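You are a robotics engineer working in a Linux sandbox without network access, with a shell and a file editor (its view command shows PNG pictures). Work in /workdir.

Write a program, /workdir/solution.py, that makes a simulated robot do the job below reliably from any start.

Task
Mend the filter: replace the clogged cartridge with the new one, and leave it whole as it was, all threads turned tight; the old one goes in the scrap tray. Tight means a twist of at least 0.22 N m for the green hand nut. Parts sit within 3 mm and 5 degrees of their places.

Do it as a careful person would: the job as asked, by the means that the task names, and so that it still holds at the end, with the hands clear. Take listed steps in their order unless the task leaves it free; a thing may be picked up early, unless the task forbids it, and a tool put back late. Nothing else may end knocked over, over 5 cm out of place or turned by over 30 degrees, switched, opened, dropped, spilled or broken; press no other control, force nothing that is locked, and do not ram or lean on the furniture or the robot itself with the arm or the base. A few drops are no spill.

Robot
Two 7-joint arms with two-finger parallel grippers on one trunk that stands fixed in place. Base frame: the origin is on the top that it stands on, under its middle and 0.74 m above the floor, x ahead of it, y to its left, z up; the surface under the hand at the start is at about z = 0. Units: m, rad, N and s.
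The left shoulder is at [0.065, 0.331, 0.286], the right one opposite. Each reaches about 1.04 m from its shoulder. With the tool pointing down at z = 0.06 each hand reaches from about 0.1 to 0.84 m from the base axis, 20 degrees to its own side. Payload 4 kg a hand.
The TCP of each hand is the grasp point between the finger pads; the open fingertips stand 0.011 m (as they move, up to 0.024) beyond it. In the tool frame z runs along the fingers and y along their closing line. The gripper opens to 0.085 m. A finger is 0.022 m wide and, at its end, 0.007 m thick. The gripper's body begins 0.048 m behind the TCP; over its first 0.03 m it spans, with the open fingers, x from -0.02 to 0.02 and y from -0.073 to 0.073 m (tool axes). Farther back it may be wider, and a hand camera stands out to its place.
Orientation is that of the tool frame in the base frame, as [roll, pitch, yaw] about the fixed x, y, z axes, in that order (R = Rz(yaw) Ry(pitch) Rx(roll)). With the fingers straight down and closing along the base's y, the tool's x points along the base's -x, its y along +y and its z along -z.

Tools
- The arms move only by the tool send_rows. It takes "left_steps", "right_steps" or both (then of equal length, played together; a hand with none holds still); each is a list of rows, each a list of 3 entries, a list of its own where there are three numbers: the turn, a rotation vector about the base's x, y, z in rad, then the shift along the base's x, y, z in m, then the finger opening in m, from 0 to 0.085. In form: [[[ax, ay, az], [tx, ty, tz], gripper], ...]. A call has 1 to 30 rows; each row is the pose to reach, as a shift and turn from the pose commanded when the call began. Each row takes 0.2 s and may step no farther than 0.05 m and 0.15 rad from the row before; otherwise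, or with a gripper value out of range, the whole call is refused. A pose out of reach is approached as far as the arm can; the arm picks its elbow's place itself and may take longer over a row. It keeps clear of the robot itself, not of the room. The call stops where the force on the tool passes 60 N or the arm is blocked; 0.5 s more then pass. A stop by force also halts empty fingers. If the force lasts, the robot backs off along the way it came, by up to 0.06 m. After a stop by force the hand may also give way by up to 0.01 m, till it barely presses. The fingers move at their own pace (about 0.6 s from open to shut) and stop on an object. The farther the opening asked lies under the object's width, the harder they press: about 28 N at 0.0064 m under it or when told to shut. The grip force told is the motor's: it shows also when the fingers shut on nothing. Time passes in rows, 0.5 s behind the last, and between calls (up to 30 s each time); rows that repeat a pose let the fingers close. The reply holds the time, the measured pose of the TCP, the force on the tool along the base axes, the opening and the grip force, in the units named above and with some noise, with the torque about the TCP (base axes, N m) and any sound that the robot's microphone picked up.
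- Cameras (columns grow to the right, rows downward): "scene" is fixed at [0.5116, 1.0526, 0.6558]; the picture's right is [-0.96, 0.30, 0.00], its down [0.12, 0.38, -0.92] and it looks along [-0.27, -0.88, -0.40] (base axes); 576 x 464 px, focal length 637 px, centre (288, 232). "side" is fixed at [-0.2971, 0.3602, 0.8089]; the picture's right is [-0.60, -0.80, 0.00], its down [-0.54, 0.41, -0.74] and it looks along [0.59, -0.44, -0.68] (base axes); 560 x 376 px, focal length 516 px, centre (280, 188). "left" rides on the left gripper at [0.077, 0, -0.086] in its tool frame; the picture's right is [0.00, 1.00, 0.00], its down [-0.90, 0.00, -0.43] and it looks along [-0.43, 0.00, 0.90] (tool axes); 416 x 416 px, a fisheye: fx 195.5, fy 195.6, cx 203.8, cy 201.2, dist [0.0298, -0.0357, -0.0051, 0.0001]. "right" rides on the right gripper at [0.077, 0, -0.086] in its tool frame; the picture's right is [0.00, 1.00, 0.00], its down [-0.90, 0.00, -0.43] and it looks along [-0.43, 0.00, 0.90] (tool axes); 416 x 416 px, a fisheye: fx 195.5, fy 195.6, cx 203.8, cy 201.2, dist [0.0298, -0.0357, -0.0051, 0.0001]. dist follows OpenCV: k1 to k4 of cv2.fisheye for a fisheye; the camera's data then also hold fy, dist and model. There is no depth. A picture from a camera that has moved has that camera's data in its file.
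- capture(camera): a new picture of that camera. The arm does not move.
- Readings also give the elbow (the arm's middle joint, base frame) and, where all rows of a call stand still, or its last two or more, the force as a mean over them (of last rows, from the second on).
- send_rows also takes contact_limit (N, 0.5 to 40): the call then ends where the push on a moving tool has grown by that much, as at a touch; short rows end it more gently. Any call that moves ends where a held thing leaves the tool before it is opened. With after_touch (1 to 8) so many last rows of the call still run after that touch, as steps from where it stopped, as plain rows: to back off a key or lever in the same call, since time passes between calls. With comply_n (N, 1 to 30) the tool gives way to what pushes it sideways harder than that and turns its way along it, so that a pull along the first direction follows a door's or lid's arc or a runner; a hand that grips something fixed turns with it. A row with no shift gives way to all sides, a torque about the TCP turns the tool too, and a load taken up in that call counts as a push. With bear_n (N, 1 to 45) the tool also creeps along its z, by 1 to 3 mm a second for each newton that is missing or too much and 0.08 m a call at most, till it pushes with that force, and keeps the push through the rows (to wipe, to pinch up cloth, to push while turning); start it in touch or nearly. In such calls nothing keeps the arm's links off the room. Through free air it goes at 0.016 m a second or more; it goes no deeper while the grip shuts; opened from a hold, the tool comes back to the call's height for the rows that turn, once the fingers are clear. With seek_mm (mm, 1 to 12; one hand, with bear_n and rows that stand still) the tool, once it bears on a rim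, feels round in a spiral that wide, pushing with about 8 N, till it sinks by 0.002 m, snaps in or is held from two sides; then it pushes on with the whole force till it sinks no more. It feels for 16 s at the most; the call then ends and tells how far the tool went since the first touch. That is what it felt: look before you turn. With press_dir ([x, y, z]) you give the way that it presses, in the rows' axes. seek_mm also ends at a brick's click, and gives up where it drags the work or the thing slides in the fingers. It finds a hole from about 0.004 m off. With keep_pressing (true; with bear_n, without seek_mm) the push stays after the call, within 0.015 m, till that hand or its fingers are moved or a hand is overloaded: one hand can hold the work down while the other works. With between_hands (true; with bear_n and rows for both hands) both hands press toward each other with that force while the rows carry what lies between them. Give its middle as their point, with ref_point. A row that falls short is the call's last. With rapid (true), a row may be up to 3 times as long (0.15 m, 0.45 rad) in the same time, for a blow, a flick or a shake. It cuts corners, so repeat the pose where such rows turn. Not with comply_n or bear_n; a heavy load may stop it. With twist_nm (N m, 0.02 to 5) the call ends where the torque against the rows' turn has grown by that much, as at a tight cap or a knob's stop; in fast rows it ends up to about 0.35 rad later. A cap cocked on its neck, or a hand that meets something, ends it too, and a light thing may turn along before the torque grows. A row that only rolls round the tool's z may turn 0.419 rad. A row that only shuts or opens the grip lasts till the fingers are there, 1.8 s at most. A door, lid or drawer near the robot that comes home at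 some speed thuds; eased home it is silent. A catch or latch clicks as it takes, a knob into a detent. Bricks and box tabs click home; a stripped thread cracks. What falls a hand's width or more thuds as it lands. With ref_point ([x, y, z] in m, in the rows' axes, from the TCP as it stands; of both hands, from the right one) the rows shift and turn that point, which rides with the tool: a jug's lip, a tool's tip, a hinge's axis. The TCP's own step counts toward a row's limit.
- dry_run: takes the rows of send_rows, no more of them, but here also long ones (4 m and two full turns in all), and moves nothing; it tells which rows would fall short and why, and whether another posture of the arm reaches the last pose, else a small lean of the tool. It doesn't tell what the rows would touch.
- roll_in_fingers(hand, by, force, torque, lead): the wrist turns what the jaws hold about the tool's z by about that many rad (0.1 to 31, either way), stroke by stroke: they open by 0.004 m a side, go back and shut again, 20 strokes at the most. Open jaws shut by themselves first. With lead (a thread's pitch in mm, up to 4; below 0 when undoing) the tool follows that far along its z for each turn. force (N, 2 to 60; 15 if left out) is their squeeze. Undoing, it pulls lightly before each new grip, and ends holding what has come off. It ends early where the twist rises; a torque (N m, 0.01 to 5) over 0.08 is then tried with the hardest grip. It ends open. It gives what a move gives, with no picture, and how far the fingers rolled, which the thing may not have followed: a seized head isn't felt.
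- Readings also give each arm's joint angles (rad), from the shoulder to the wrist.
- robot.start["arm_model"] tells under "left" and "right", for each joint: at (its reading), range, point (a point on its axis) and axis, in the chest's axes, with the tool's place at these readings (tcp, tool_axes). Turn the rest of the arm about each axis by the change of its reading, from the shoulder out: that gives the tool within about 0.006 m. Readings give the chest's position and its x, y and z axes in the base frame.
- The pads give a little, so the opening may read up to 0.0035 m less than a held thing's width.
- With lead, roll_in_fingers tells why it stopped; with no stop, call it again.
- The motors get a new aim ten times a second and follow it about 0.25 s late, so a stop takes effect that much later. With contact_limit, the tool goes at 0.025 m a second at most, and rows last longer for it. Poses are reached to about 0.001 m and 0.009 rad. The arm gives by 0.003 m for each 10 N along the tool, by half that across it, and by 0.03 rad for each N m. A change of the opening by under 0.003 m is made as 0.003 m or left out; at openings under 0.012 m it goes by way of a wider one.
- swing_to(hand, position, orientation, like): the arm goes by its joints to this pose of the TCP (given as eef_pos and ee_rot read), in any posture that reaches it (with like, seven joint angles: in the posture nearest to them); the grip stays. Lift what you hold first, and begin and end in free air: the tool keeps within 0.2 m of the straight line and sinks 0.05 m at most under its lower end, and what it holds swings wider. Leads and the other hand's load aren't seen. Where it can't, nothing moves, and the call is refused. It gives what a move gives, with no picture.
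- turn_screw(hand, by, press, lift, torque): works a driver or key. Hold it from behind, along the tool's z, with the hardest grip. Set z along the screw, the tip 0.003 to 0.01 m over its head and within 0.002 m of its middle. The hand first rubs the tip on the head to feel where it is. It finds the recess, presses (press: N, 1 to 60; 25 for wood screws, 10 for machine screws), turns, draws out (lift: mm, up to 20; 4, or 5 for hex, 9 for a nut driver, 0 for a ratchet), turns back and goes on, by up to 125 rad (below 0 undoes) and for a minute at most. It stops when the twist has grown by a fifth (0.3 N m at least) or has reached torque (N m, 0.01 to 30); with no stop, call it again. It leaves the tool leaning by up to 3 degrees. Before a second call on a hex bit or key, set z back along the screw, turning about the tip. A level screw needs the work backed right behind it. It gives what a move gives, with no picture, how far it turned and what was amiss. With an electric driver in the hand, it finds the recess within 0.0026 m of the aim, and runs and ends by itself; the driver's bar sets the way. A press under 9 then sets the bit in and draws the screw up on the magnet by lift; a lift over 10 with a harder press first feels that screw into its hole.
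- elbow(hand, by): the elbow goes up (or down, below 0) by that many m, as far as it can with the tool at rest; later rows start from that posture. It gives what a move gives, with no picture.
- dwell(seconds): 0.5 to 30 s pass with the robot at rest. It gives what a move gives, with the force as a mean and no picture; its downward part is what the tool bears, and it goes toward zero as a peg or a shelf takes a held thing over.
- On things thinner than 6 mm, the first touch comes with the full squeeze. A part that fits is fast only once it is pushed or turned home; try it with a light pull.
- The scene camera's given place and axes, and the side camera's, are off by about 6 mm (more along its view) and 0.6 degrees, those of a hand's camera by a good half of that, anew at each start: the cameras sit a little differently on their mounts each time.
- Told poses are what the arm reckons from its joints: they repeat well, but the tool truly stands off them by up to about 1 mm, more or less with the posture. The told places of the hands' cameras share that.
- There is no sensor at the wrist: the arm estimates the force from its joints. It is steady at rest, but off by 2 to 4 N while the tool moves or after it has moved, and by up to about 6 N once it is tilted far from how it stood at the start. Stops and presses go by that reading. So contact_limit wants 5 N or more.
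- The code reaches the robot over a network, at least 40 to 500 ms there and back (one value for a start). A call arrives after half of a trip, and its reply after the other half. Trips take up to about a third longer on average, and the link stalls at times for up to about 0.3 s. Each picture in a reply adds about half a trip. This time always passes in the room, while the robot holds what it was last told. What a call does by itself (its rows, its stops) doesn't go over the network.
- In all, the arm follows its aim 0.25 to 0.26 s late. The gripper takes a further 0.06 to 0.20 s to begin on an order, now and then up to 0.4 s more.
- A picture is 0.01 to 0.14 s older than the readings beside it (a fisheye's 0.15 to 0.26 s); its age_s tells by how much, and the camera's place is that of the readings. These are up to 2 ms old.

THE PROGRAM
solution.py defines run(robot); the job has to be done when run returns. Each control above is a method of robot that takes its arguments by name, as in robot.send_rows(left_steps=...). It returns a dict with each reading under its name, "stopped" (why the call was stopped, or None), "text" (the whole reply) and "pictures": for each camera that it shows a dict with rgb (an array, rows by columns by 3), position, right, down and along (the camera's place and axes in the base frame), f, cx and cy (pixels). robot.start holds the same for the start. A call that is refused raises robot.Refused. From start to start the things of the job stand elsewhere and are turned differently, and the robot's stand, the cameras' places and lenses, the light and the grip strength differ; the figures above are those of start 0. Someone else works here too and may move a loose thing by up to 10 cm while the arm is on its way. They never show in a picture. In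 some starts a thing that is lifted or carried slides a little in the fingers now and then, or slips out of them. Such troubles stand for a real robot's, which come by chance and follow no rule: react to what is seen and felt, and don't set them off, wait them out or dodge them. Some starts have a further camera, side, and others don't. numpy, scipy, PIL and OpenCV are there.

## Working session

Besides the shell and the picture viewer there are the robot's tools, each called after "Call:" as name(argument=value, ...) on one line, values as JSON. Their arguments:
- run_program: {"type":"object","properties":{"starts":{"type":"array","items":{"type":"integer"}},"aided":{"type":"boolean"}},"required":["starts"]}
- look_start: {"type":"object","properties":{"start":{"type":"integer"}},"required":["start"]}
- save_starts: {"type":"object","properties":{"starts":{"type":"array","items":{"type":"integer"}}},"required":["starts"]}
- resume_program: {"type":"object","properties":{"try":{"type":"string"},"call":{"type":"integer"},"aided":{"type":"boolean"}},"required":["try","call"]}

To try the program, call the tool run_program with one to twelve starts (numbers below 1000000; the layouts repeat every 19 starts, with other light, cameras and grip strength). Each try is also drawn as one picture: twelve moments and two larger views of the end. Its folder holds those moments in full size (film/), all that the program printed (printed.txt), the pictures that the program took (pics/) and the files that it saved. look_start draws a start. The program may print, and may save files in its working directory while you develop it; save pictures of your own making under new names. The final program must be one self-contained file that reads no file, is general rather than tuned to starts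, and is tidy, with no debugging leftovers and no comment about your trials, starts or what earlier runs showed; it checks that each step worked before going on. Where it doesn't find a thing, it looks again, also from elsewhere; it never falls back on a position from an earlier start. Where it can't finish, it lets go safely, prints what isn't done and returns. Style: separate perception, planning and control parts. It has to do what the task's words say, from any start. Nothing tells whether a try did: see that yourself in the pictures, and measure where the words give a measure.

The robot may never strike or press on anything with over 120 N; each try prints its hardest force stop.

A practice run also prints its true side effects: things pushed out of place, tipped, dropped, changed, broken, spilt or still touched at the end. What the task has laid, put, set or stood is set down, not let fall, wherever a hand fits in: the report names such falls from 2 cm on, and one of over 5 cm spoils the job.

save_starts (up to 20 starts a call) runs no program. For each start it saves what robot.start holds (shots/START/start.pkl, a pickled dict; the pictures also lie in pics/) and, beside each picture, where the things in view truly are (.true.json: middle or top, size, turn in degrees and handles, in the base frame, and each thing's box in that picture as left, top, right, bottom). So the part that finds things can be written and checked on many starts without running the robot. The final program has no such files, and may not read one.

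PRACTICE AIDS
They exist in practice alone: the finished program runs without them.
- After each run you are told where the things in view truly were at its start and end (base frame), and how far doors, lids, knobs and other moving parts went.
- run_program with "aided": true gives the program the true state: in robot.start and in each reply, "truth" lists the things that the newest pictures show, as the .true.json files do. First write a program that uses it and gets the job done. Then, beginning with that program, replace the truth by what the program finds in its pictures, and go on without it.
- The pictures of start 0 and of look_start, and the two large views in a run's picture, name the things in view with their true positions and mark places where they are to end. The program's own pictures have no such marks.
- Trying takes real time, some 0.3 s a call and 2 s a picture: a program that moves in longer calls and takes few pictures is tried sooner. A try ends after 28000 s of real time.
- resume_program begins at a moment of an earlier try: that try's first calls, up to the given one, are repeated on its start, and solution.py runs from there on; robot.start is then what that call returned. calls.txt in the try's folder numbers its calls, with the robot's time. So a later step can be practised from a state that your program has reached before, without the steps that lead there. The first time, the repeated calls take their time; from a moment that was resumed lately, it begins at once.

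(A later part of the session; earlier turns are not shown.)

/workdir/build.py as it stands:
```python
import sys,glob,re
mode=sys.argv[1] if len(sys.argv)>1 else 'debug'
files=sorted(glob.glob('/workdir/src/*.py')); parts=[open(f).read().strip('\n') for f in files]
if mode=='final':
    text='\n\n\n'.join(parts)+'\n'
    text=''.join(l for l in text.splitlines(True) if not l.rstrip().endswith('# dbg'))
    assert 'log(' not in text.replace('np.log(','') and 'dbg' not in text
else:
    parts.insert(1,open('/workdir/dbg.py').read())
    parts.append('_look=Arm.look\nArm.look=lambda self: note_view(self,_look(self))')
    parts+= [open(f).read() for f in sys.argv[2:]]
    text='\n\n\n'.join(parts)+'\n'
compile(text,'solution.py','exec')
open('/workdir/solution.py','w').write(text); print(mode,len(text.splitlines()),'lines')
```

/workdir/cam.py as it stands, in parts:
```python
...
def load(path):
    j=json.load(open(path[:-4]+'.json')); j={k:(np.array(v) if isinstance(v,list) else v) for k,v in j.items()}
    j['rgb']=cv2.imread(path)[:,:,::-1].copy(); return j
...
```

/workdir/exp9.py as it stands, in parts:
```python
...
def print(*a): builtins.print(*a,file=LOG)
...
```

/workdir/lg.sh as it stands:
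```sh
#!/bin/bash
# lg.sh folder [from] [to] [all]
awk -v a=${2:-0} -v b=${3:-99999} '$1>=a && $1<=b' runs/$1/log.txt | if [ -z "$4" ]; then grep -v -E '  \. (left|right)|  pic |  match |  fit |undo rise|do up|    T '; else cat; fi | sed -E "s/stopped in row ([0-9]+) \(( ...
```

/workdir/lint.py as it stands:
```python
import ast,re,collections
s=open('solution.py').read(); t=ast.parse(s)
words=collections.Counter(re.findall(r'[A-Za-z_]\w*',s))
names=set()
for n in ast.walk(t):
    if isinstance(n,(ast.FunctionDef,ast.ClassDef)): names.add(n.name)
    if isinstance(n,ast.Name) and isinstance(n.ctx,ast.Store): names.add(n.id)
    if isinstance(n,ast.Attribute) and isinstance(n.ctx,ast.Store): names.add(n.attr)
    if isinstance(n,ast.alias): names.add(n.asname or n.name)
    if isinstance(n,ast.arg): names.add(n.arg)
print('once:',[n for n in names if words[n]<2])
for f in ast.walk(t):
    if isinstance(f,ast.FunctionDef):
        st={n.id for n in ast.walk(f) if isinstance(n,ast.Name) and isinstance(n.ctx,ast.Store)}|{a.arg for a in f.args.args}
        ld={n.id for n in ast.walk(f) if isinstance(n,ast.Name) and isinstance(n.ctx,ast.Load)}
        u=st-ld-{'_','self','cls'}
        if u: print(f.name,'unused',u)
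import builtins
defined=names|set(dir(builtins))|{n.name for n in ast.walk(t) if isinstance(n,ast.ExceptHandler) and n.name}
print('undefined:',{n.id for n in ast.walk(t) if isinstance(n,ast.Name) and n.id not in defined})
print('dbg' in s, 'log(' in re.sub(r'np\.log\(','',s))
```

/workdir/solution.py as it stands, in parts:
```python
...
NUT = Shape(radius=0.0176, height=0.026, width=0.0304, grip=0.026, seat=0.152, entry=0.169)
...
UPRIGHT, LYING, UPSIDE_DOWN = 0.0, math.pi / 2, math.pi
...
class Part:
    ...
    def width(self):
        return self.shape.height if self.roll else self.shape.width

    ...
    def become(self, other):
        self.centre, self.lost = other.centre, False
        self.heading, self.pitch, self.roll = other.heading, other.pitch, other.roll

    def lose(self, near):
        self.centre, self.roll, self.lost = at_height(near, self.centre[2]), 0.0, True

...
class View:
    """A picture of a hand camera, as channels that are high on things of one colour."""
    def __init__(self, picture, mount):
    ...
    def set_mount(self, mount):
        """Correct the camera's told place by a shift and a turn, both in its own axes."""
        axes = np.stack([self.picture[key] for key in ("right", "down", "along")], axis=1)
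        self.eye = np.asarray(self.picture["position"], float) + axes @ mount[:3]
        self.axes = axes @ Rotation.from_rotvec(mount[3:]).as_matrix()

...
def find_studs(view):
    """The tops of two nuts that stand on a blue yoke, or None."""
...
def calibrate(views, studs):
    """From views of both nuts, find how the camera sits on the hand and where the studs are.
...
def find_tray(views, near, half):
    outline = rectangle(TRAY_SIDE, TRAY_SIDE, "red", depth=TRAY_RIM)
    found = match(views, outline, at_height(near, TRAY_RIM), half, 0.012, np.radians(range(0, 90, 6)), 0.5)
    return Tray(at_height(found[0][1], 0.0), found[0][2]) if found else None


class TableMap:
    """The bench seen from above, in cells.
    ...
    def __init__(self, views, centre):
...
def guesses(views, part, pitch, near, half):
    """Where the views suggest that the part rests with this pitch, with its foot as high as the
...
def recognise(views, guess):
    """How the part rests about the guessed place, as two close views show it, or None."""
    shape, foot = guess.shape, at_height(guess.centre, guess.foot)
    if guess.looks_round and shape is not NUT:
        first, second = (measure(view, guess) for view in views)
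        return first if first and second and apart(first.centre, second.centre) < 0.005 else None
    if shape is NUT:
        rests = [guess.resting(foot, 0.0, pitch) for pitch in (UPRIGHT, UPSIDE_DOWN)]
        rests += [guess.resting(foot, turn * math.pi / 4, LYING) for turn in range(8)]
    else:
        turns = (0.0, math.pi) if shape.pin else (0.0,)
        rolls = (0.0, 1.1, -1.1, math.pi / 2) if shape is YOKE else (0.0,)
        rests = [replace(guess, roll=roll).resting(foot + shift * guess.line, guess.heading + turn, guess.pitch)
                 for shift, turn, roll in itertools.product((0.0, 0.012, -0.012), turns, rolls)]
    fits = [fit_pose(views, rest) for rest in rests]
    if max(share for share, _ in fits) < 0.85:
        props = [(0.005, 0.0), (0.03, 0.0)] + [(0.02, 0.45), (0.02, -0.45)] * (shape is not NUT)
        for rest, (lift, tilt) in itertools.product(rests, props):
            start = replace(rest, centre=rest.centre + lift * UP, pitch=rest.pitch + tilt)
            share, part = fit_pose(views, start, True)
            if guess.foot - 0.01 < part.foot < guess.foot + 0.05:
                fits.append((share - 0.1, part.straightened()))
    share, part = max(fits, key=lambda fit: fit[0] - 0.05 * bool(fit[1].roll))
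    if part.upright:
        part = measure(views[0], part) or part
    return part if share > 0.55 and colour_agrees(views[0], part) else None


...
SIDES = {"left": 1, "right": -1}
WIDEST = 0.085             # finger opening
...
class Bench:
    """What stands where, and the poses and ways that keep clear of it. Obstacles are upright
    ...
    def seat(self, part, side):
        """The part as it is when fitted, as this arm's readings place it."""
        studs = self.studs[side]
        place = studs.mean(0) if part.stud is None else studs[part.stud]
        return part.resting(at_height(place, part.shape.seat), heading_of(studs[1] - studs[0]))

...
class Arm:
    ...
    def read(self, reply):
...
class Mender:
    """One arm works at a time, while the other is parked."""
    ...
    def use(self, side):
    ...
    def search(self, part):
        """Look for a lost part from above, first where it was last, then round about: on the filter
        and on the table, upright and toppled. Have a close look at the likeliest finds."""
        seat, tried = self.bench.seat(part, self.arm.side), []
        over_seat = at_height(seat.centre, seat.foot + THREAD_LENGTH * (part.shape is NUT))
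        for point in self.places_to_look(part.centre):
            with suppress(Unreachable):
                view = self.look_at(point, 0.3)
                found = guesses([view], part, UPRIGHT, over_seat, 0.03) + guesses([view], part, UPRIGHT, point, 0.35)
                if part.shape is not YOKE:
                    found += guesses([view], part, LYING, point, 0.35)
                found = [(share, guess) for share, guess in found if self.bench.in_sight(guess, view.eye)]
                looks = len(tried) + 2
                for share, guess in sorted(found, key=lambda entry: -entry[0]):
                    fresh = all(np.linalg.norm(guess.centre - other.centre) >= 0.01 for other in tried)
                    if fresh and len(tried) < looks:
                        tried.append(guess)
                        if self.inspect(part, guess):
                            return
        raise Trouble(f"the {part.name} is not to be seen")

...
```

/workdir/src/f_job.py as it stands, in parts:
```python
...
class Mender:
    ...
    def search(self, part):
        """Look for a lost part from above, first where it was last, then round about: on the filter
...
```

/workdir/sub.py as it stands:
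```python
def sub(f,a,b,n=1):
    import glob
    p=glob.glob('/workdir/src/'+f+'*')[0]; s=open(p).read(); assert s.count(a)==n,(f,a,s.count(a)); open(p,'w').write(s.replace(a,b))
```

```bash
cd /workdir && PYTHONPATH=. python - <<'E'
from sub import sub
sub('f', '''                found = guesses([view], part, UPRIGHT, over_seat, 0.03) + guesses([view], part, UPRIGHT, point, 0.35)
''', '''                found = guesses([view], part, UPRIGHT, over_seat, max(0.03, part.shape.length / 2))
                found += guesses([view], part, UPRIGHT, point, 0.35)
''')
sub('c', '''        props = [(0.005, 0.0), (0.03, 0.0)] + [(0.02, 0.45), (0.02, -0.45)] * (shape is not NUT)
''', '''        props = [(0.005, 0.0), (0.03, 0.0)] + [(0.02, 0.45), (0.02, -0.45)] * (shape is not NUT)
''')
sub('c', '''            if guess.foot - 0.01 < part.foot < guess.foot + 0.05:''', '''            if max(0.0, guess.foot - 0.04) - 0.01 < part.foot < guess.foot + 0.05:''')
E
cat > hooks/r146.py <<'E'
import json as _json, glob as _glob
from PIL import Image as _Image
def _restore(self):
    d='/workdir/runs/033_start146/pics/'; S={}; V=[]
    for side in SIDES:
        views=[]
        for f in sorted(_glob.glob(d+f'0[0-6]?_{side}.png'))[1:]:
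            p=_json.load(open(f[:-4]+'.json')); p={k:(np.array(v) if isinstance(v,list) else v) for k,v in p.items()}; p['rgb']=np.array(_Image.open(f).convert('RGB'))
            views.append(View(p,np.zeros(6)))
        high=[v for v in views if v.eye[2]>0.4]; close=[v for v in views if v.eye[2]<0.4]
        mount,S[side]=calibrate([high[0],*close,high[-1]],find_studs(high[0]))
        self.arms[side].mount=mount
        for v in high: v.set_mount(mount)
        V+=high
    c=S['left'].mean(0)
    b=self.bench=Bench(S,TableMap(V,c),find_tray(V,c,0.35))
    b.parts=[*self.nuts,self.yoke,self.bell,self.old,self.new]
    for p in b.parts: p.become(b.seat(p,'left'))
    self.main='left'
    for k,a in self.arms.items(): a.width=b.width[k]; a.opening=min(WIDEST,a.gap)
    self.nuts[0].centre=np.array([0.159,-0.135,0.013]); self.nuts[1].centre=np.array([0.063,-0.164,0.013]); self.old.centre=np.array([0.333,-0.131,0.052])
    self.yoke.lose(c)
    self.use('left')
_steps=Mender.steps
def _later(self):
    _restore(self); S=_steps(self); i=[w for w,_,_ in S].index('fit the yoke'); return S[i:i+1]
Mender.steps=_later
_persist=Mender.persist
_search=Mender.search
def _s(self,part):
    _STATE['s']=_STATE.get('s',0)+1
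    if _STATE['s']>5: raise SystemExit
    p=self.places_to_look; self.places_to_look=lambda near: p(near)[:3]
    try: _search(self,part)
    finally: del self.places_to_look
Mender.search=_s
E
python build.py debug hooks/r146.py && python - <<'E'
import os; os.chdir('/tmp')
src=open('/workdir/solution.py').read(); g={}; exec(src,g)
class A: gap=0.08; mount=None
m=g['Mender'].__new__(g['Mender'])
import types,numpy as np
g['Arm']=lambda r,s: A()
g['Mender'].__init__(m,None); m.use=lambda s:None
g['_restore'](m); print(m.bench.studs, [a.mount for a in m.arms.values()])
E
awk '$2>590 && $2<640' runs/033_start146/calls.txt | tr '\n' ';'; grep -c capture runs/033_start146/calls.txt; awk '/capture/{n++; if(n>=38 && n<=46) print n, $0}' runs/033_start146/calls.txt; ls runs/033_start146/pics/*.png | sed 's/.*\///' | sort -n | sed -n '42,50p'
```

```text
debug 1805 lines
{'left': array([[0.1886, 0.0148, 0.178 ],
       [0.1886, 0.1268, 0.178 ]]), 'right': array([[0.189 , 0.0142, 0.178 ],
       [0.1887, 0.1263, 0.178 ]])} [array([-0.0017, -0.0014,  0.0029, -0.0017,  0.0029,  0.0079]), array([-0.0019, -0.0039,  0.0098, -0.0071,  0.008 , -0.0016])]
311 592.7 s send_rows;312 592.8 s capture;313 594.1 s send_rows;314 595.9 s send_rows;315 597.1 s send_rows;316 598.5 s send_rows;317 598.5 s capture;318 600.1 s send_rows;319 600.9 s send_rows;320 601.0 s dry_run;321 601.8 s send_rows;322 604.0 s send_rows;323 604.1 s capture;324 605.8 s dry_run;325 606.6 s send_rows;326 611.2 s send_rows;327 613.4 s send_rows;328 613.5 s capture;329 613.8 s dry_run;330 614.9 s send_rows;331 617.8 s elbow;332 622.4 s send_rows;333 625.0 s send_rows;334 625.1 s capture;335 628.9 s send_rows;336 631.2 s elbow;337 635.8 s swing_to;338 638.2 s swing_to;339 638.3 s dry_run;340 639.1 s send_rows;350
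38 323 604.1 s capture
39 328 613.5 s capture
40 334 625.1 s capture
41 342 643.8 s capture
42 346 647.5 s capture
43 350 653.5 s capture
44 354 659.8 s capture
45 359 666.5 s capture
46 363 674.2 s capture
369_left.png
374_left.png
380_left.png
389_right.png
393_right.png
397_right.png
401_right.png
406_right.png
411_right.png
```

Call:
resume_program(try="033_start146", call=319, aided=true)

```text
start 146: the program ran to its end; ended at 689 s after 51 calls; force stops 0; side effects: none; picture: runs/034_start146/film.png
truly, at the start (base frame, m): new cartridge middle [0.077, 0.153, 0.048], turned -16.0 degrees; filter bell middle [0.189, 0.07, 0.101], turned -90.0 degrees; clamp yoke middle [0.189, 0.07, 0.146], turned -90.0 degrees; green hand nut middle [0.189, 0.126, 0.165], turned -90.0 degrees; green hand nut middle [0.189, 0.014, 0.165], turned -90.0 degrees; scrap tray top [0.328, -0.13, 0.004], turned 94.0 degrees; filter leaflet middle [0.422, 0.21, 0.133], turned -100.0 degrees; scrap tray middle [0.328, -0.13, 0.018], turned -86.0 degrees
truly, at the end (base frame, m): new cartridge middle [0.19, 0.07, 0.088], turned -1.0 degrees; filter bell middle [0.189, 0.069, 0.101], turned -90.0 degrees; clamp yoke middle [0.188, 0.07, 0.146], turned -90.0 degrees; green hand nut middle [0.063, -0.164, 0.013], turned 0.0 degrees; green hand nut middle [0.159, -0.135, 0.013], turned -90.0 degrees; clogged cartridge middle [0.333, -0.131, 0.052], turned -90.0 degrees; scrap tray top [0.328, -0.13, 0.004], turned 94.0 degrees
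The filter is mended.
```

```bash
cd /workdir && ./lg.sh 034_start146 0 9999 | head -50; grep " T clamp" runs/034_start146/log.txt | head -20
```

```text
 608.9 STEP fit the yoke
 608.9   go a lookout left cost 0.00 [150.  137.4 300. ] yaw 120 lean 0 3
 612.6   guess 0.94 yoke [185.8 143.6 146. ] h 90.0 p 0
 612.6   go a lookout left cost 0.06 [169.2 210.3 222. ] yaw 60 lean 0 3
 618.5   go a lookout left cost 0.02 [202.2 210.2 222. ] yaw 120 lean 0 3
 622.6       recognise 0.63 yoke [187.6 135.8 182. ] h 271.1 p 29
 622.6   found yoke [187.6 135.8 182. ] h 271.1 p 29
 622.6   go the yoke left cost 0.11 [187.5 142.9 215.7] yaw 91 lean -34 3
 630.0       pose 0.92
 630.0   sight yoke [187.6 135.8 182. ] h 271.1 p 29 -> yoke [186.7 136.4 182. ] h 270.7 p 29
 638.1   go a free spot left cost 1.46 [ 182.2 -257.9   31.8] yaw 135 lean -5 4
 656.6   lower short -0.2 TOUCH
 659.4   sight yoke [ 198.6 -274.2    6. ] h 315.1 p 0 -> yoke [ 199.  -274.8    6. ] h 315.4 p 0
 659.4   go the yoke left cost 0.04 [ 199.  -274.8   25.5] yaw 135 lean 0 3
 664.5   sight yoke [ 199.  -274.8    6. ] h 315.4 p 0 -> yoke [ 198.7 -274.5    6. ] h 315.4 p 0
 670.0   in hand yoke [ 198.8 -274.5    6. ] h 315.4 p 0 -> yoke [ 199.3 -274.9    6. ] h 315.3 p 0
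 670.0   go the filter left cost 0.88 [188.6  71.3 165.7] yaw 90 lean -0 3
 681.2   lower short 0.4 TOUCH
 684.0   sight yoke [188.6  70.8 146. ] h 270.0 p 0 -> yoke [188.1  71.2 146. ] h 270.3 p 0
 600.9         T clamp yoke [0.188, 0.135, 0.182] yaw -89.0 tilt 30
 638.1         T clamp yoke [0.187, 0.135, 0.182] yaw -89.0 tilt 30
 643.7         T clamp yoke [0.187, 0.135, 0.221] yaw -89.0 tilt 30
 648.1         T clamp yoke [0.2, -0.276, 0.136] yaw -45.0 tilt 1
 652.7         T clamp yoke [0.2, -0.276, 0.041] yaw -44.0 tilt 1
 653.5         T clamp yoke [0.199, -0.275, 0.036] yaw -44.0 tilt 1
 656.6         T clamp yoke [0.199, -0.275, 0.006] yaw -45.0 tilt 1
 658.0         T clamp yoke [0.199, -0.276, 0.006] yaw -45.0 tilt 0
 670.0         T clamp yoke [0.2, -0.276, 0.006] yaw -45.0 tilt 0
 672.3         T clamp yoke [0.2, -0.275, 0.213] yaw -45.0 tilt 0
 675.5         T clamp yoke [0.188, 0.069, 0.194] yaw -90.0 tilt 0
 676.9         T clamp yoke [0.189, 0.07, 0.177] yaw -90.0 tilt 0
 678.0         T clamp yoke [0.189, 0.07, 0.18] yaw -90.0 tilt 0
 681.2         T clamp yoke [0.188, 0.07, 0.146] yaw -90.0 tilt 0
```

```bash
cd /workdir && python build.py final && cp solution.py final_v3.py && python lint.py; awk 'length>120' solution.py | wc -l; diff final_v2.py final_v3.py
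```

```text
final 1715 lines
once: ['__add__', 'run']
match unused {'total'}
undefined: set()
False False
0
66a67
>     shaded: bool = False   # whether its top is too much in the hand's shadow to be measured while it is held
73c74
<              pin=0.022)
---
>              pin=0.022, shaded=True)
464a466,471
> def match_top(view, part, half, least=0.45):
>     """Where, roughly, the view shows the top of an upright part, close to where it is thought to be."""
>     headings = [part.heading + turn for turn in ((-0.2, -0.1, 0, 0.1, 0.2) if part.shape.length else (0,))]
>     return match([view], top_outline(part), part.centre + UP * part.half_height, half, 0.0035, headings, least)
> 
> 
471,475c478,479
<     outline = top_outline(part)
<     headings = [part.heading + turn for turn in ((-0.2, -0.1, 0, 0.1, 0.2) if part.shape.length else (0,))]
<     top = part.centre + UP * part.half_height
<     for share, place, heading in match([view], outline, top, half, 0.0035, headings)[:2]:
<         fitted = fit_outline(view, outline, place, heading, 0.004)
---
>     for share, place, heading in match_top(view, part, half)[:2]:
>         fitted = fit_outline(view, top_outline(part), place, heading, 0.004)
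627c631
<             if guess.foot - 0.01 < part.foot < guess.foot + 0.05:
---
>             if max(0.0, guess.foot - 0.04) - 0.01 < part.foot < guess.foot + 0.05:
1389c1393,1394
<                 found = guesses([view], part, UPRIGHT, over_seat, 0.03) + guesses([view], part, UPRIGHT, point, 0.35)
---
>                 found = guesses([view], part, UPRIGHT, over_seat, max(0.03, part.shape.length / 2))
>                 found += guesses([view], part, UPRIGHT, point, 0.35)
1492,1493c1497,1498
<             seen = self.seen_in_hand(part) if square else None
<             part.become(seen or part)
---
>             if square and not part.shape.shaded:
>                 self.check_grip(part)
1501,1503c1506,1513
<     def seen_in_hand(self, part):
<         """The top of the bell is too much in the hand's shadow to be measured there."""
<         return None if part.shape is BELL else measure(self.arm.look(), part)
---
>     def check_grip(self, part):
>         """See that the part is between the fingers as it should be, and note where exactly."""
>         view = self.arm.look()
>         seen = measure(view, part)
>         if seen:
>             part.become(seen)
>         elif not match_top(view, part, 0.005, 0.85):
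>             self.miss(part, self.arm.pose, "are not seen to hold")
1568c1578
<             seen = self.seen_in_hand(option.rest)
---
>             seen = None if part.shape.shaded else measure(arm.look(), option.rest)
```

Call:
run_program(starts=[155,156,157,158,159,160,161,162,163,164,165,166])

```text
start 155: the program ran to its end; ended at 913 s after 513 calls; force stops 0; side effects: none; picture: runs/035_start155/film.png
truly, at the start (base frame, m): new cartridge middle [0.284, 0.1, 0.048], turned 138.0 degrees; filter bell middle [0.189, -0.03, 0.101], turned -90.0 degrees; clamp yoke middle [0.189, -0.03, 0.146], turned -90.0 degrees; green hand nut middle [0.189, 0.026, 0.165], turned -90.0 degrees; green hand nut middle [0.189, -0.086, 0.165], turned -90.0 degrees; scrap tray top [0.34, -0.118, 0.004], turned 57.0 degrees; filter leaflet middle [0.472, 0.207, 0.133], turned -87.0 degrees; scrap tray middle [0.34, -0.118, 0.018], turned -123.0 degrees
truly, at the end (base frame, m): new cartridge middle [0.189, -0.03, 0.088], turned 123.0 degrees; filter bell middle [0.189, -0.031, 0.1], turned -90.0 degrees; clamp yoke middle [0.189, -0.031, 0.146], turned 90.0 degrees; green hand nut middle [0.189, 0.026, 0.165], turned 165.0 degrees; green hand nut middle [0.189, -0.086, 0.165], turned -138.0 degrees; clogged cartridge middle [0.343, -0.12, 0.052], turned -90.0 degrees; scrap tray top [0.34, -0.118, 0.004], turned 57.0 degrees
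truly, parts that move: mailer right inner wall turns from 90 (shut) to 0 (open) degrees: 0 at the start, 0 to 0 on the way, 0 at the end
The filter is mended.

start 156: the program ran to its end; ended at 897 s after 519 calls; force stops 0; side effects: none; picture: runs/035_start156/film.png
truly, at the start (base frame, m): new cartridge middle [0.089, 0.076, 0.048], turned 141.0 degrees; filter bell middle [0.189, 0.02, 0.101], turned -90.0 degrees; clamp yoke middle [0.189, 0.02, 0.146], turned -90.0 degrees; green hand nut middle [0.189, 0.076, 0.165], turned -90.0 degrees; green hand nut middle [0.189, -0.036, 0.165], turned -90.0 degrees; scrap tray top [0.203, -0.202, 0.004], turned 118.0 degrees; filter leaflet middle [0.421, 0.179, 0.133], turned -88.0 degrees; scrap tray middle [0.203, -0.202, 0.018], turned -62.0 degrees
truly, at the end (base frame, m): new cartridge middle [0.189, 0.02, 0.088], turned 6.0 degrees; filter bell middle [0.189, 0.02, 0.1], turned -76.0 degrees; clamp yoke middle [0.19, 0.02, 0.146], turned -90.0 degrees; green hand nut middle [0.189, 0.076, 0.165], turned -141.0 degrees; green hand nut middle [0.189, -0.036, 0.165], turned -138.0 degrees; clogged cartridge middle [0.199, -0.206, 0.052], turned -105.0 degrees; scrap tray top [0.203, -0.202, 0.004], turned 118.0 degrees
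The filter is mended.

start 157: the program ran to its end; ended at 1027 s after 510 calls; force stops 0; side effects: none; picture: runs/035_start157/film.png
truly, at the start (base frame, m): new cartridge middle [0.192, 0.224, 0.048], turned -124.0 degrees; filter bell middle [0.189, -0.03, 0.101], turned -90.0 degrees; clamp yoke middle [0.189, -0.03, 0.146], turned -90.0 degrees; green hand nut middle [0.189, 0.026, 0.165], turned -90.0 degrees; green hand nut middle [0.189, -0.086, 0.165], turned -90.0 degrees; scrap tray top [0.211, -0.273, 0.004], turned 87.0 degrees; filter leaflet middle [0.424, 0.251, 0.133], turned -87.0 degrees; scrap tray middle [0.211, -0.273, 0.018], turned -93.0 degrees
truly, at the end (base frame, m): new cartridge middle [0.189, -0.031, 0.088], turned -124.0 degrees; filter bell middle [0.19, -0.03, 0.1], turned -44.0 degrees; clamp yoke middle [0.19, -0.03, 0.146], turned -90.0 degrees; green hand nut middle [0.189, 0.026, 0.165], turned -128.0 degrees; green hand nut middle [0.189, -0.086, 0.165], turned -137.0 degrees; clogged cartridge middle [0.208, -0.275, 0.052], turned -106.0 degrees; scrap tray top [0.211, -0.273, 0.004], turned 87.0 degrees
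truly, parts that move: mailer right inner wall turns from 90 (shut) to 0 (open) degrees: 0 at the start, 0 to 0 on the way, 0 at the end; mailer right wall top turns from 90 (shut) to 0 (open) degrees: 0 at the start, 0 to 0 on the way, 0 at the end
The filter is mended.

start 158: the program ran to its end; ended at 1126 s after 509 calls; force stops 0; side effects: none; picture: runs/035_start158/film.png
truly, at the start (base frame, m): new cartridge middle [0.321, 0.136, 0.048], turned 69.0 degrees; filter bell middle [0.189, 0.07, 0.101], turned -90.0 degrees; clamp yoke middle [0.189, 0.07, 0.146], turned -90.0 degrees; green hand nut middle [0.189, 0.126, 0.165], turned -90.0 degrees; green hand nut middle [0.189, 0.014, 0.165], turned -90.0 degrees; scrap tray top [0.206, -0.124, 0.004], turned 97.0 degrees; filter leaflet middle [0.522, 0.199, 0.133], turned -94.0 degrees; scrap tray middle [0.206, -0.124, 0.018], turned -83.0 degrees
truly, at the end (base frame, m): new cartridge middle [0.188, 0.07, 0.088], turned 70.0 degrees; filter bell middle [0.189, 0.07, 0.1], turned -95.0 degrees; clamp yoke middle [0.19, 0.071, 0.146], turned -90.0 degrees; green hand nut middle [0.189, 0.126, 0.165], turned -143.0 degrees; green hand nut middle [0.189, 0.014, 0.165], turned -144.0 degrees; clogged cartridge middle [0.203, -0.127, 0.052], turned -105.0 degrees; scrap tray top [0.206, -0.124, 0.004], turned 97.0 degrees
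truly, parts that move: mailer right inner wall turns from 90 (shut) to 0 (open) degrees: 0 at the start, 0 to 0 on the way, 0 at the end
The filter is mended.

start 159: the program ran to its end; ended at 1001 s after 518 calls; force stops 0; side effects: none; picture: runs/035_start159/film.png
truly, at the start (base frame, m): new cartridge middle [0.186, 0.186, 0.048], turned -166.0 degrees; filter bell middle [0.189, -0.03, 0.101], turned -90.0 degrees; clamp yoke middle [0.189, -0.03, 0.146], turned -90.0 degrees; green hand nut middle [0.189, 0.026, 0.165], turned -90.0 degrees; green hand nut middle [0.189, -0.086, 0.165], turned -90.0 degrees; scrap tray top [0.211, -0.225, 0.004], turned 68.0 degrees; filter leaflet middle [0.46, 0.198, 0.133], turned -98.0 degrees; scrap tray middle [0.211, -0.225, 0.018], turned -112.0 degrees
truly, at the end (base frame, m): new cartridge middle [0.189, -0.03, 0.088], turned -166.0 degrees; filter bell middle [0.188, -0.03, 0.1], turned -162.0 degrees; clamp yoke middle [0.189, -0.03, 0.146], turned -90.0 degrees; green hand nut middle [0.189, 0.026, 0.165], turned -133.0 degrees; green hand nut middle [0.189, -0.086, 0.165], turned -141.0 degrees; clogged cartridge middle [0.214, -0.226, 0.052], turned -106.0 degrees; scrap tray top [0.211, -0.225, 0.004], turned 68.0 degrees
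truly, parts that move: mailer right inner wall turns from 90 (shut) to 0 (open) degrees: 0 at the start, 0 to 0 on the way, 0 at the end
The filter is mended.

start 160: the program ran to its end; ended at 989 s after 508 calls; force stops 0; side effects: none; picture: runs/035_start160/film.png
truly, at the start (base frame, m): new cartridge middle [0.157, -0.246, 0.048], turned 153.0 degrees; filter bell middle [0.111, -0.07, 0.101], turned 90.0 degrees; clamp yoke middle [0.111, -0.07, 0.146], turned 90.0 degrees; green hand nut middle [0.111, -0.126, 0.165], turned 90.0 degrees; green hand nut middle [0.111, -0.014, 0.165], turned 90.0 degrees; scrap tray top [0.181, 0.138, 0.004], turned -113.0 degrees; label middle [0.155, -0.575, 0.075], turned 90.0 degrees
truly, at the end (base frame, m): new cartridge middle [0.111, -0.071, 0.088], turned 93.0 degrees; filter bell middle [0.111, -0.071, 0.1], turned 90.0 degrees; clamp yoke middle [0.111, -0.07, 0.146], turned 90.0 degrees; green hand nut middle [0.111, -0.126, 0.165], turned 15.0 degrees; green hand nut middle [0.111, -0.014, 0.165], turned 16.0 degrees; clogged cartridge middle [0.183, 0.136, 0.052], turned 90.0 degrees; scrap tray top [0.181, 0.138, 0.004], turned -113.0 degrees
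The filter is mended.

start 161: the program ran to its end; ended at 1113 s after 561 calls; force stops 0; side effects: none; picture: runs/035_start161/film.png
truly, at the start (base frame, m): new cartridge middle [0.162, 0.231, 0.048], turned 64.0 degrees; filter bell middle [0.189, 0.07, 0.101], turned -90.0 degrees; clamp yoke middle [0.189, 0.07, 0.146], turned -90.0 degrees; green hand nut middle [0.189, 0.126, 0.165], turned -90.0 degrees; green hand nut middle [0.189, 0.014, 0.165], turned -90.0 degrees; scrap tray top [0.331, -0.134, 0.004], turned 112.0 degrees; filter leaflet middle [0.456, 0.219, 0.133], turned -78.0 degrees; scrap tray middle [0.331, -0.134, 0.018], turned -68.0 degrees; label feeder middle [0.19, 0.575, 0.038], turned -90.0 degrees; label middle [0.144, 0.575, 0.075], turned -90.0 degrees
truly, at the end (base frame, m): new cartridge middle [0.189, 0.069, 0.088], turned 78.0 degrees; filter bell middle [0.189, 0.07, 0.1], turned -99.0 degrees; clamp yoke middle [0.19, 0.07, 0.146], turned -90.0 degrees; green hand nut middle [0.189, 0.126, 0.165], turned -129.0 degrees; green hand nut middle [0.189, 0.014, 0.165], turned 167.0 degrees; clogged cartridge middle [0.332, -0.136, 0.052], turned -91.0 degrees; scrap tray top [0.331, -0.134, 0.004], turned 112.0 degrees
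Trouble: the bell slipped out of the fingers.
The filter is mended.

start 162: the program ran to its end; ended at 947 s after 512 calls; force stops 0; side effects: none; picture: runs/035_start162/film.png
truly, at the start (base frame, m): new cartridge middle [0.213, 0.279, 0.048], turned 68.0 degrees; filter bell middle [0.189, 0.02, 0.101], turned -90.0 degrees; clamp yoke middle [0.189, 0.02, 0.146], turned -90.0 degrees; green hand nut middle [0.189, 0.076, 0.165], turned -90.0 degrees; green hand nut middle [0.189, -0.036, 0.165], turned -90.0 degrees; scrap tray top [0.334, -0.143, 0.004], turned 85.0 degrees; filter leaflet middle [0.472, 0.18, 0.133], turned -85.0 degrees; scrap tray middle [0.334, -0.143, 0.018], turned -95.0 degrees
truly, at the end (base frame, m): new cartridge middle [0.189, 0.02, 0.088], turned 69.0 degrees; filter bell middle [0.19, 0.02, 0.1], turned -74.0 degrees; clamp yoke middle [0.189, 0.019, 0.146], turned -90.0 degrees; green hand nut middle [0.189, 0.076, 0.165], turned 170.0 degrees; green hand nut middle [0.189, -0.036, 0.165], turned -130.0 degrees; clogged cartridge middle [0.338, -0.144, 0.052], turned -90.0 degrees; scrap tray top [0.334, -0.143, 0.004], turned 85.0 degrees
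truly, parts that move: mailer right inner wall turns from 90 (shut) to 0 (open) degrees: 0 at the start, 0 to 0 on the way, 0 at the end; mailer right wall top turns from 90 (shut) to 0 (open) degrees: 0 at the start, 0 to 0 on the way, 0 at the end
The filter is mended.

start 163: the program ran to its end; ended at 944 s after 511 calls; force stops 0; side effects: none; picture: runs/035_start163/film.png
truly, at the start (base frame, m): new cartridge middle [0.224, -0.007, 0.048], turned 88.0 degrees; filter bell middle [0.139, 0.02, 0.101], turned -90.0 degrees; clamp yoke middle [0.139, 0.02, 0.146], turned -90.0 degrees; green hand nut middle [0.139, 0.076, 0.165], turned -90.0 degrees; green hand nut middle [0.139, -0.036, 0.165], turned -90.0 degrees; scrap tray top [0.068, -0.155, 0.004], turned 84.0 degrees; filter leaflet middle [0.39, 0.119, 0.133], turned -87.0 degrees
truly, at the end (base frame, m): new cartridge middle [0.139, 0.021, 0.088], turned 73.0 degrees; filter bell middle [0.139, 0.019, 0.1], turned -90.0 degrees; clamp yoke middle [0.14, 0.02, 0.146], turned -90.0 degrees; green hand nut middle [0.139, 0.076, 0.165], turned 160.0 degrees; green hand nut middle [0.139, -0.036, 0.165], turned 155.0 degrees; clogged cartridge middle [0.066, -0.157, 0.052], turned -60.0 degrees; scrap tray top [0.068, -0.155, 0.004], turned 84.0 degrees
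The filter is mended.

start 164: the program ran to its end; ended at 1077 s after 526 calls; force stops 0; side effects: none; picture: runs/035_start164/film.png
truly, at the start (base frame, m): new cartridge middle [0.133, 0.182, 0.048], turned 174.0 degrees; filter bell middle [0.139, 0.02, 0.101], turned -90.0 degrees; clamp yoke middle [0.139, 0.02, 0.146], turned -90.0 degrees; green hand nut middle [0.139, 0.076, 0.165], turned -90.0 degrees; green hand nut middle [0.139, -0.036, 0.165], turned -90.0 degrees; scrap tray top [0.034, -0.164, 0.004], turned 123.0 degrees; filter leaflet middle [0.393, 0.262, 0.133], turned -85.0 degrees
truly, at the end (base frame, m): new cartridge middle [0.138, 0.02, 0.088], turned -156.0 degrees; filter bell middle [0.14, 0.02, 0.1], turned 179.0 degrees; clamp yoke middle [0.14, 0.02, 0.146], turned -90.0 degrees; green hand nut middle [0.139, 0.076, 0.165], turned 169.0 degrees; green hand nut middle [0.139, -0.036, 0.165], turned -132.0 degrees; clogged cartridge middle [0.035, -0.167, 0.052], turned 180.0 degrees; scrap tray top [0.034, -0.164, 0.004], turned 123.0 degrees
The filter is mended.

start 165: the program ran to its end; ended at 1037 s after 508 calls; force stops 0; side effects: none; picture: runs/035_start165/film.png
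truly, at the start (base frame, m): new cartridge middle [0.077, 0.153, 0.048], turned -16.0 degrees; filter bell middle [0.189, 0.07, 0.101], turned -90.0 degrees; clamp yoke middle [0.189, 0.07, 0.146], turned -90.0 degrees; green hand nut middle [0.189, 0.126, 0.165], turned -90.0 degrees; green hand nut middle [0.189, 0.014, 0.165], turned -90.0 degrees; scrap tray top [0.329, -0.13, 0.004], turned 94.0 degrees; scrap tray middle [0.329, -0.13, 0.018], turned -86.0 degrees; filter leaflet middle [0.422, 0.21, 0.133], turned -100.0 degrees
truly, at the end (base frame, m): new cartridge middle [0.189, 0.07, 0.088], turned 14.0 degrees; filter bell middle [0.189, 0.07, 0.1], turned -105.0 degrees; clamp yoke middle [0.19, 0.07, 0.146], turned -90.0 degrees; green hand nut middle [0.189, 0.126, 0.165], turned -132.0 degrees; green hand nut middle [0.189, 0.014, 0.165], turned 169.0 degrees; clogged cartridge middle [0.333, -0.132, 0.052], turned -91.0 degrees; scrap tray top [0.329, -0.13, 0.004], turned 94.0 degrees
The filter is mended.

start 166: the program ran to its end; ended at 964 s after 517 calls; force stops 0; side effects: none; picture: runs/035_start166/film.png
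truly, at the start (base frame, m): new cartridge middle [0.057, 0.237, 0.048], turned 146.0 degrees; filter bell middle [0.189, 0.07, 0.101], turned -90.0 degrees; clamp yoke middle [0.189, 0.07, 0.146], turned -90.0 degrees; green hand nut middle [0.189, 0.126, 0.165], turned -90.0 degrees; green hand nut middle [0.189, 0.014, 0.165], turned -90.0 degrees; scrap tray top [0.225, -0.172, 0.004], turned 82.0 degrees; filter leaflet middle [0.393, 0.228, 0.133], turned -71.0 degrees; label feeder middle [0.19, 0.575, 0.038], turned -90.0 degrees; label middle [0.144, 0.575, 0.075], turned -90.0 degrees; scrap tray middle [0.225, -0.172, 0.018], turned -98.0 degrees
truly, at the end (base frame, m): new cartridge middle [0.189, 0.07, 0.088], turned 147.0 degrees; filter bell middle [0.189, 0.069, 0.1], turned -91.0 degrees; clamp yoke middle [0.189, 0.07, 0.146], turned -90.0 degrees; green hand nut middle [0.189, 0.126, 0.165], turned 164.0 degrees; green hand nut middle [0.189, 0.014, 0.165], turned -133.0 degrees; clogged cartridge middle [0.228, -0.175, 0.052], turned -105.0 degrees; scrap tray top [0.225, -0.172, 0.004], turned 82.0 degrees
The filter is mended.
```

View /workdir/runs/035_start161/film.png

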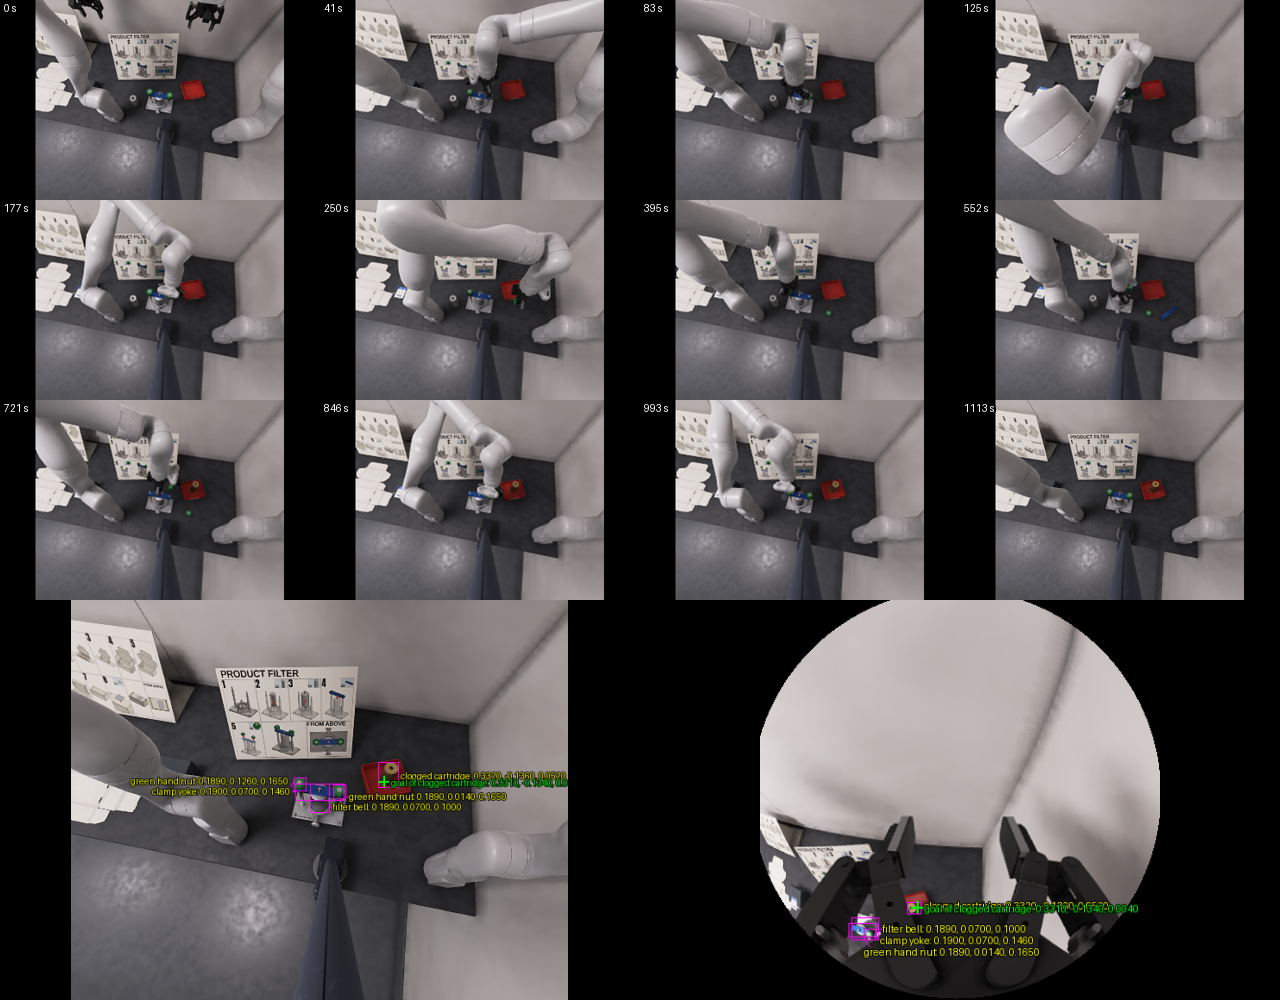

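```bash
cd /workdir; tail -14 runs/035_start155/calls.txt | tr '\n' ';'; echo; python - <<'E'
import glob,re,numpy as np
# twist reading at the last step of each tightening, against the reading of the free stroke before it
out=[]
for f in sorted(glob.glob('runs/0*/log.txt')):
    r=int(f.split('/')[1][:3])
    if r<17: continue
    L=open(f).read().splitlines(); cur=[]
    for l in L+['0 STEP']:
        m=re.search(r'do up.*twist ([-\d.]+) gap ([\d.]+)',l)
        if m: cur.append(float(m[1]))
        elif 'STEP' in l:
            if len(cur)>6: out.append(np.max(np.abs(np.array(cur[-3:])-np.median(cur[:-3]))))
            cur=[]
out=np.array(out); print(len(out), np.percentile(out,[0,5,50,95,100]).round(2))
E
```

```text
500 899.0 s send_rows;501 900.4 s send_rows;502 901.2 s send_rows;503 902.0 s send_rows;504 902.8 s send_rows;505 904.0 s send_rows;506 905.4 s send_rows;507 905.5 s capture;508 905.7 s dry_run;509 906.5 s send_rows;510 910.1 s send_rows;511 910.2 s capture;512 910.5 s capture;513 913.2 s swing_to;
70 [0.56 0.68 0.89 1.16 1.26]
```

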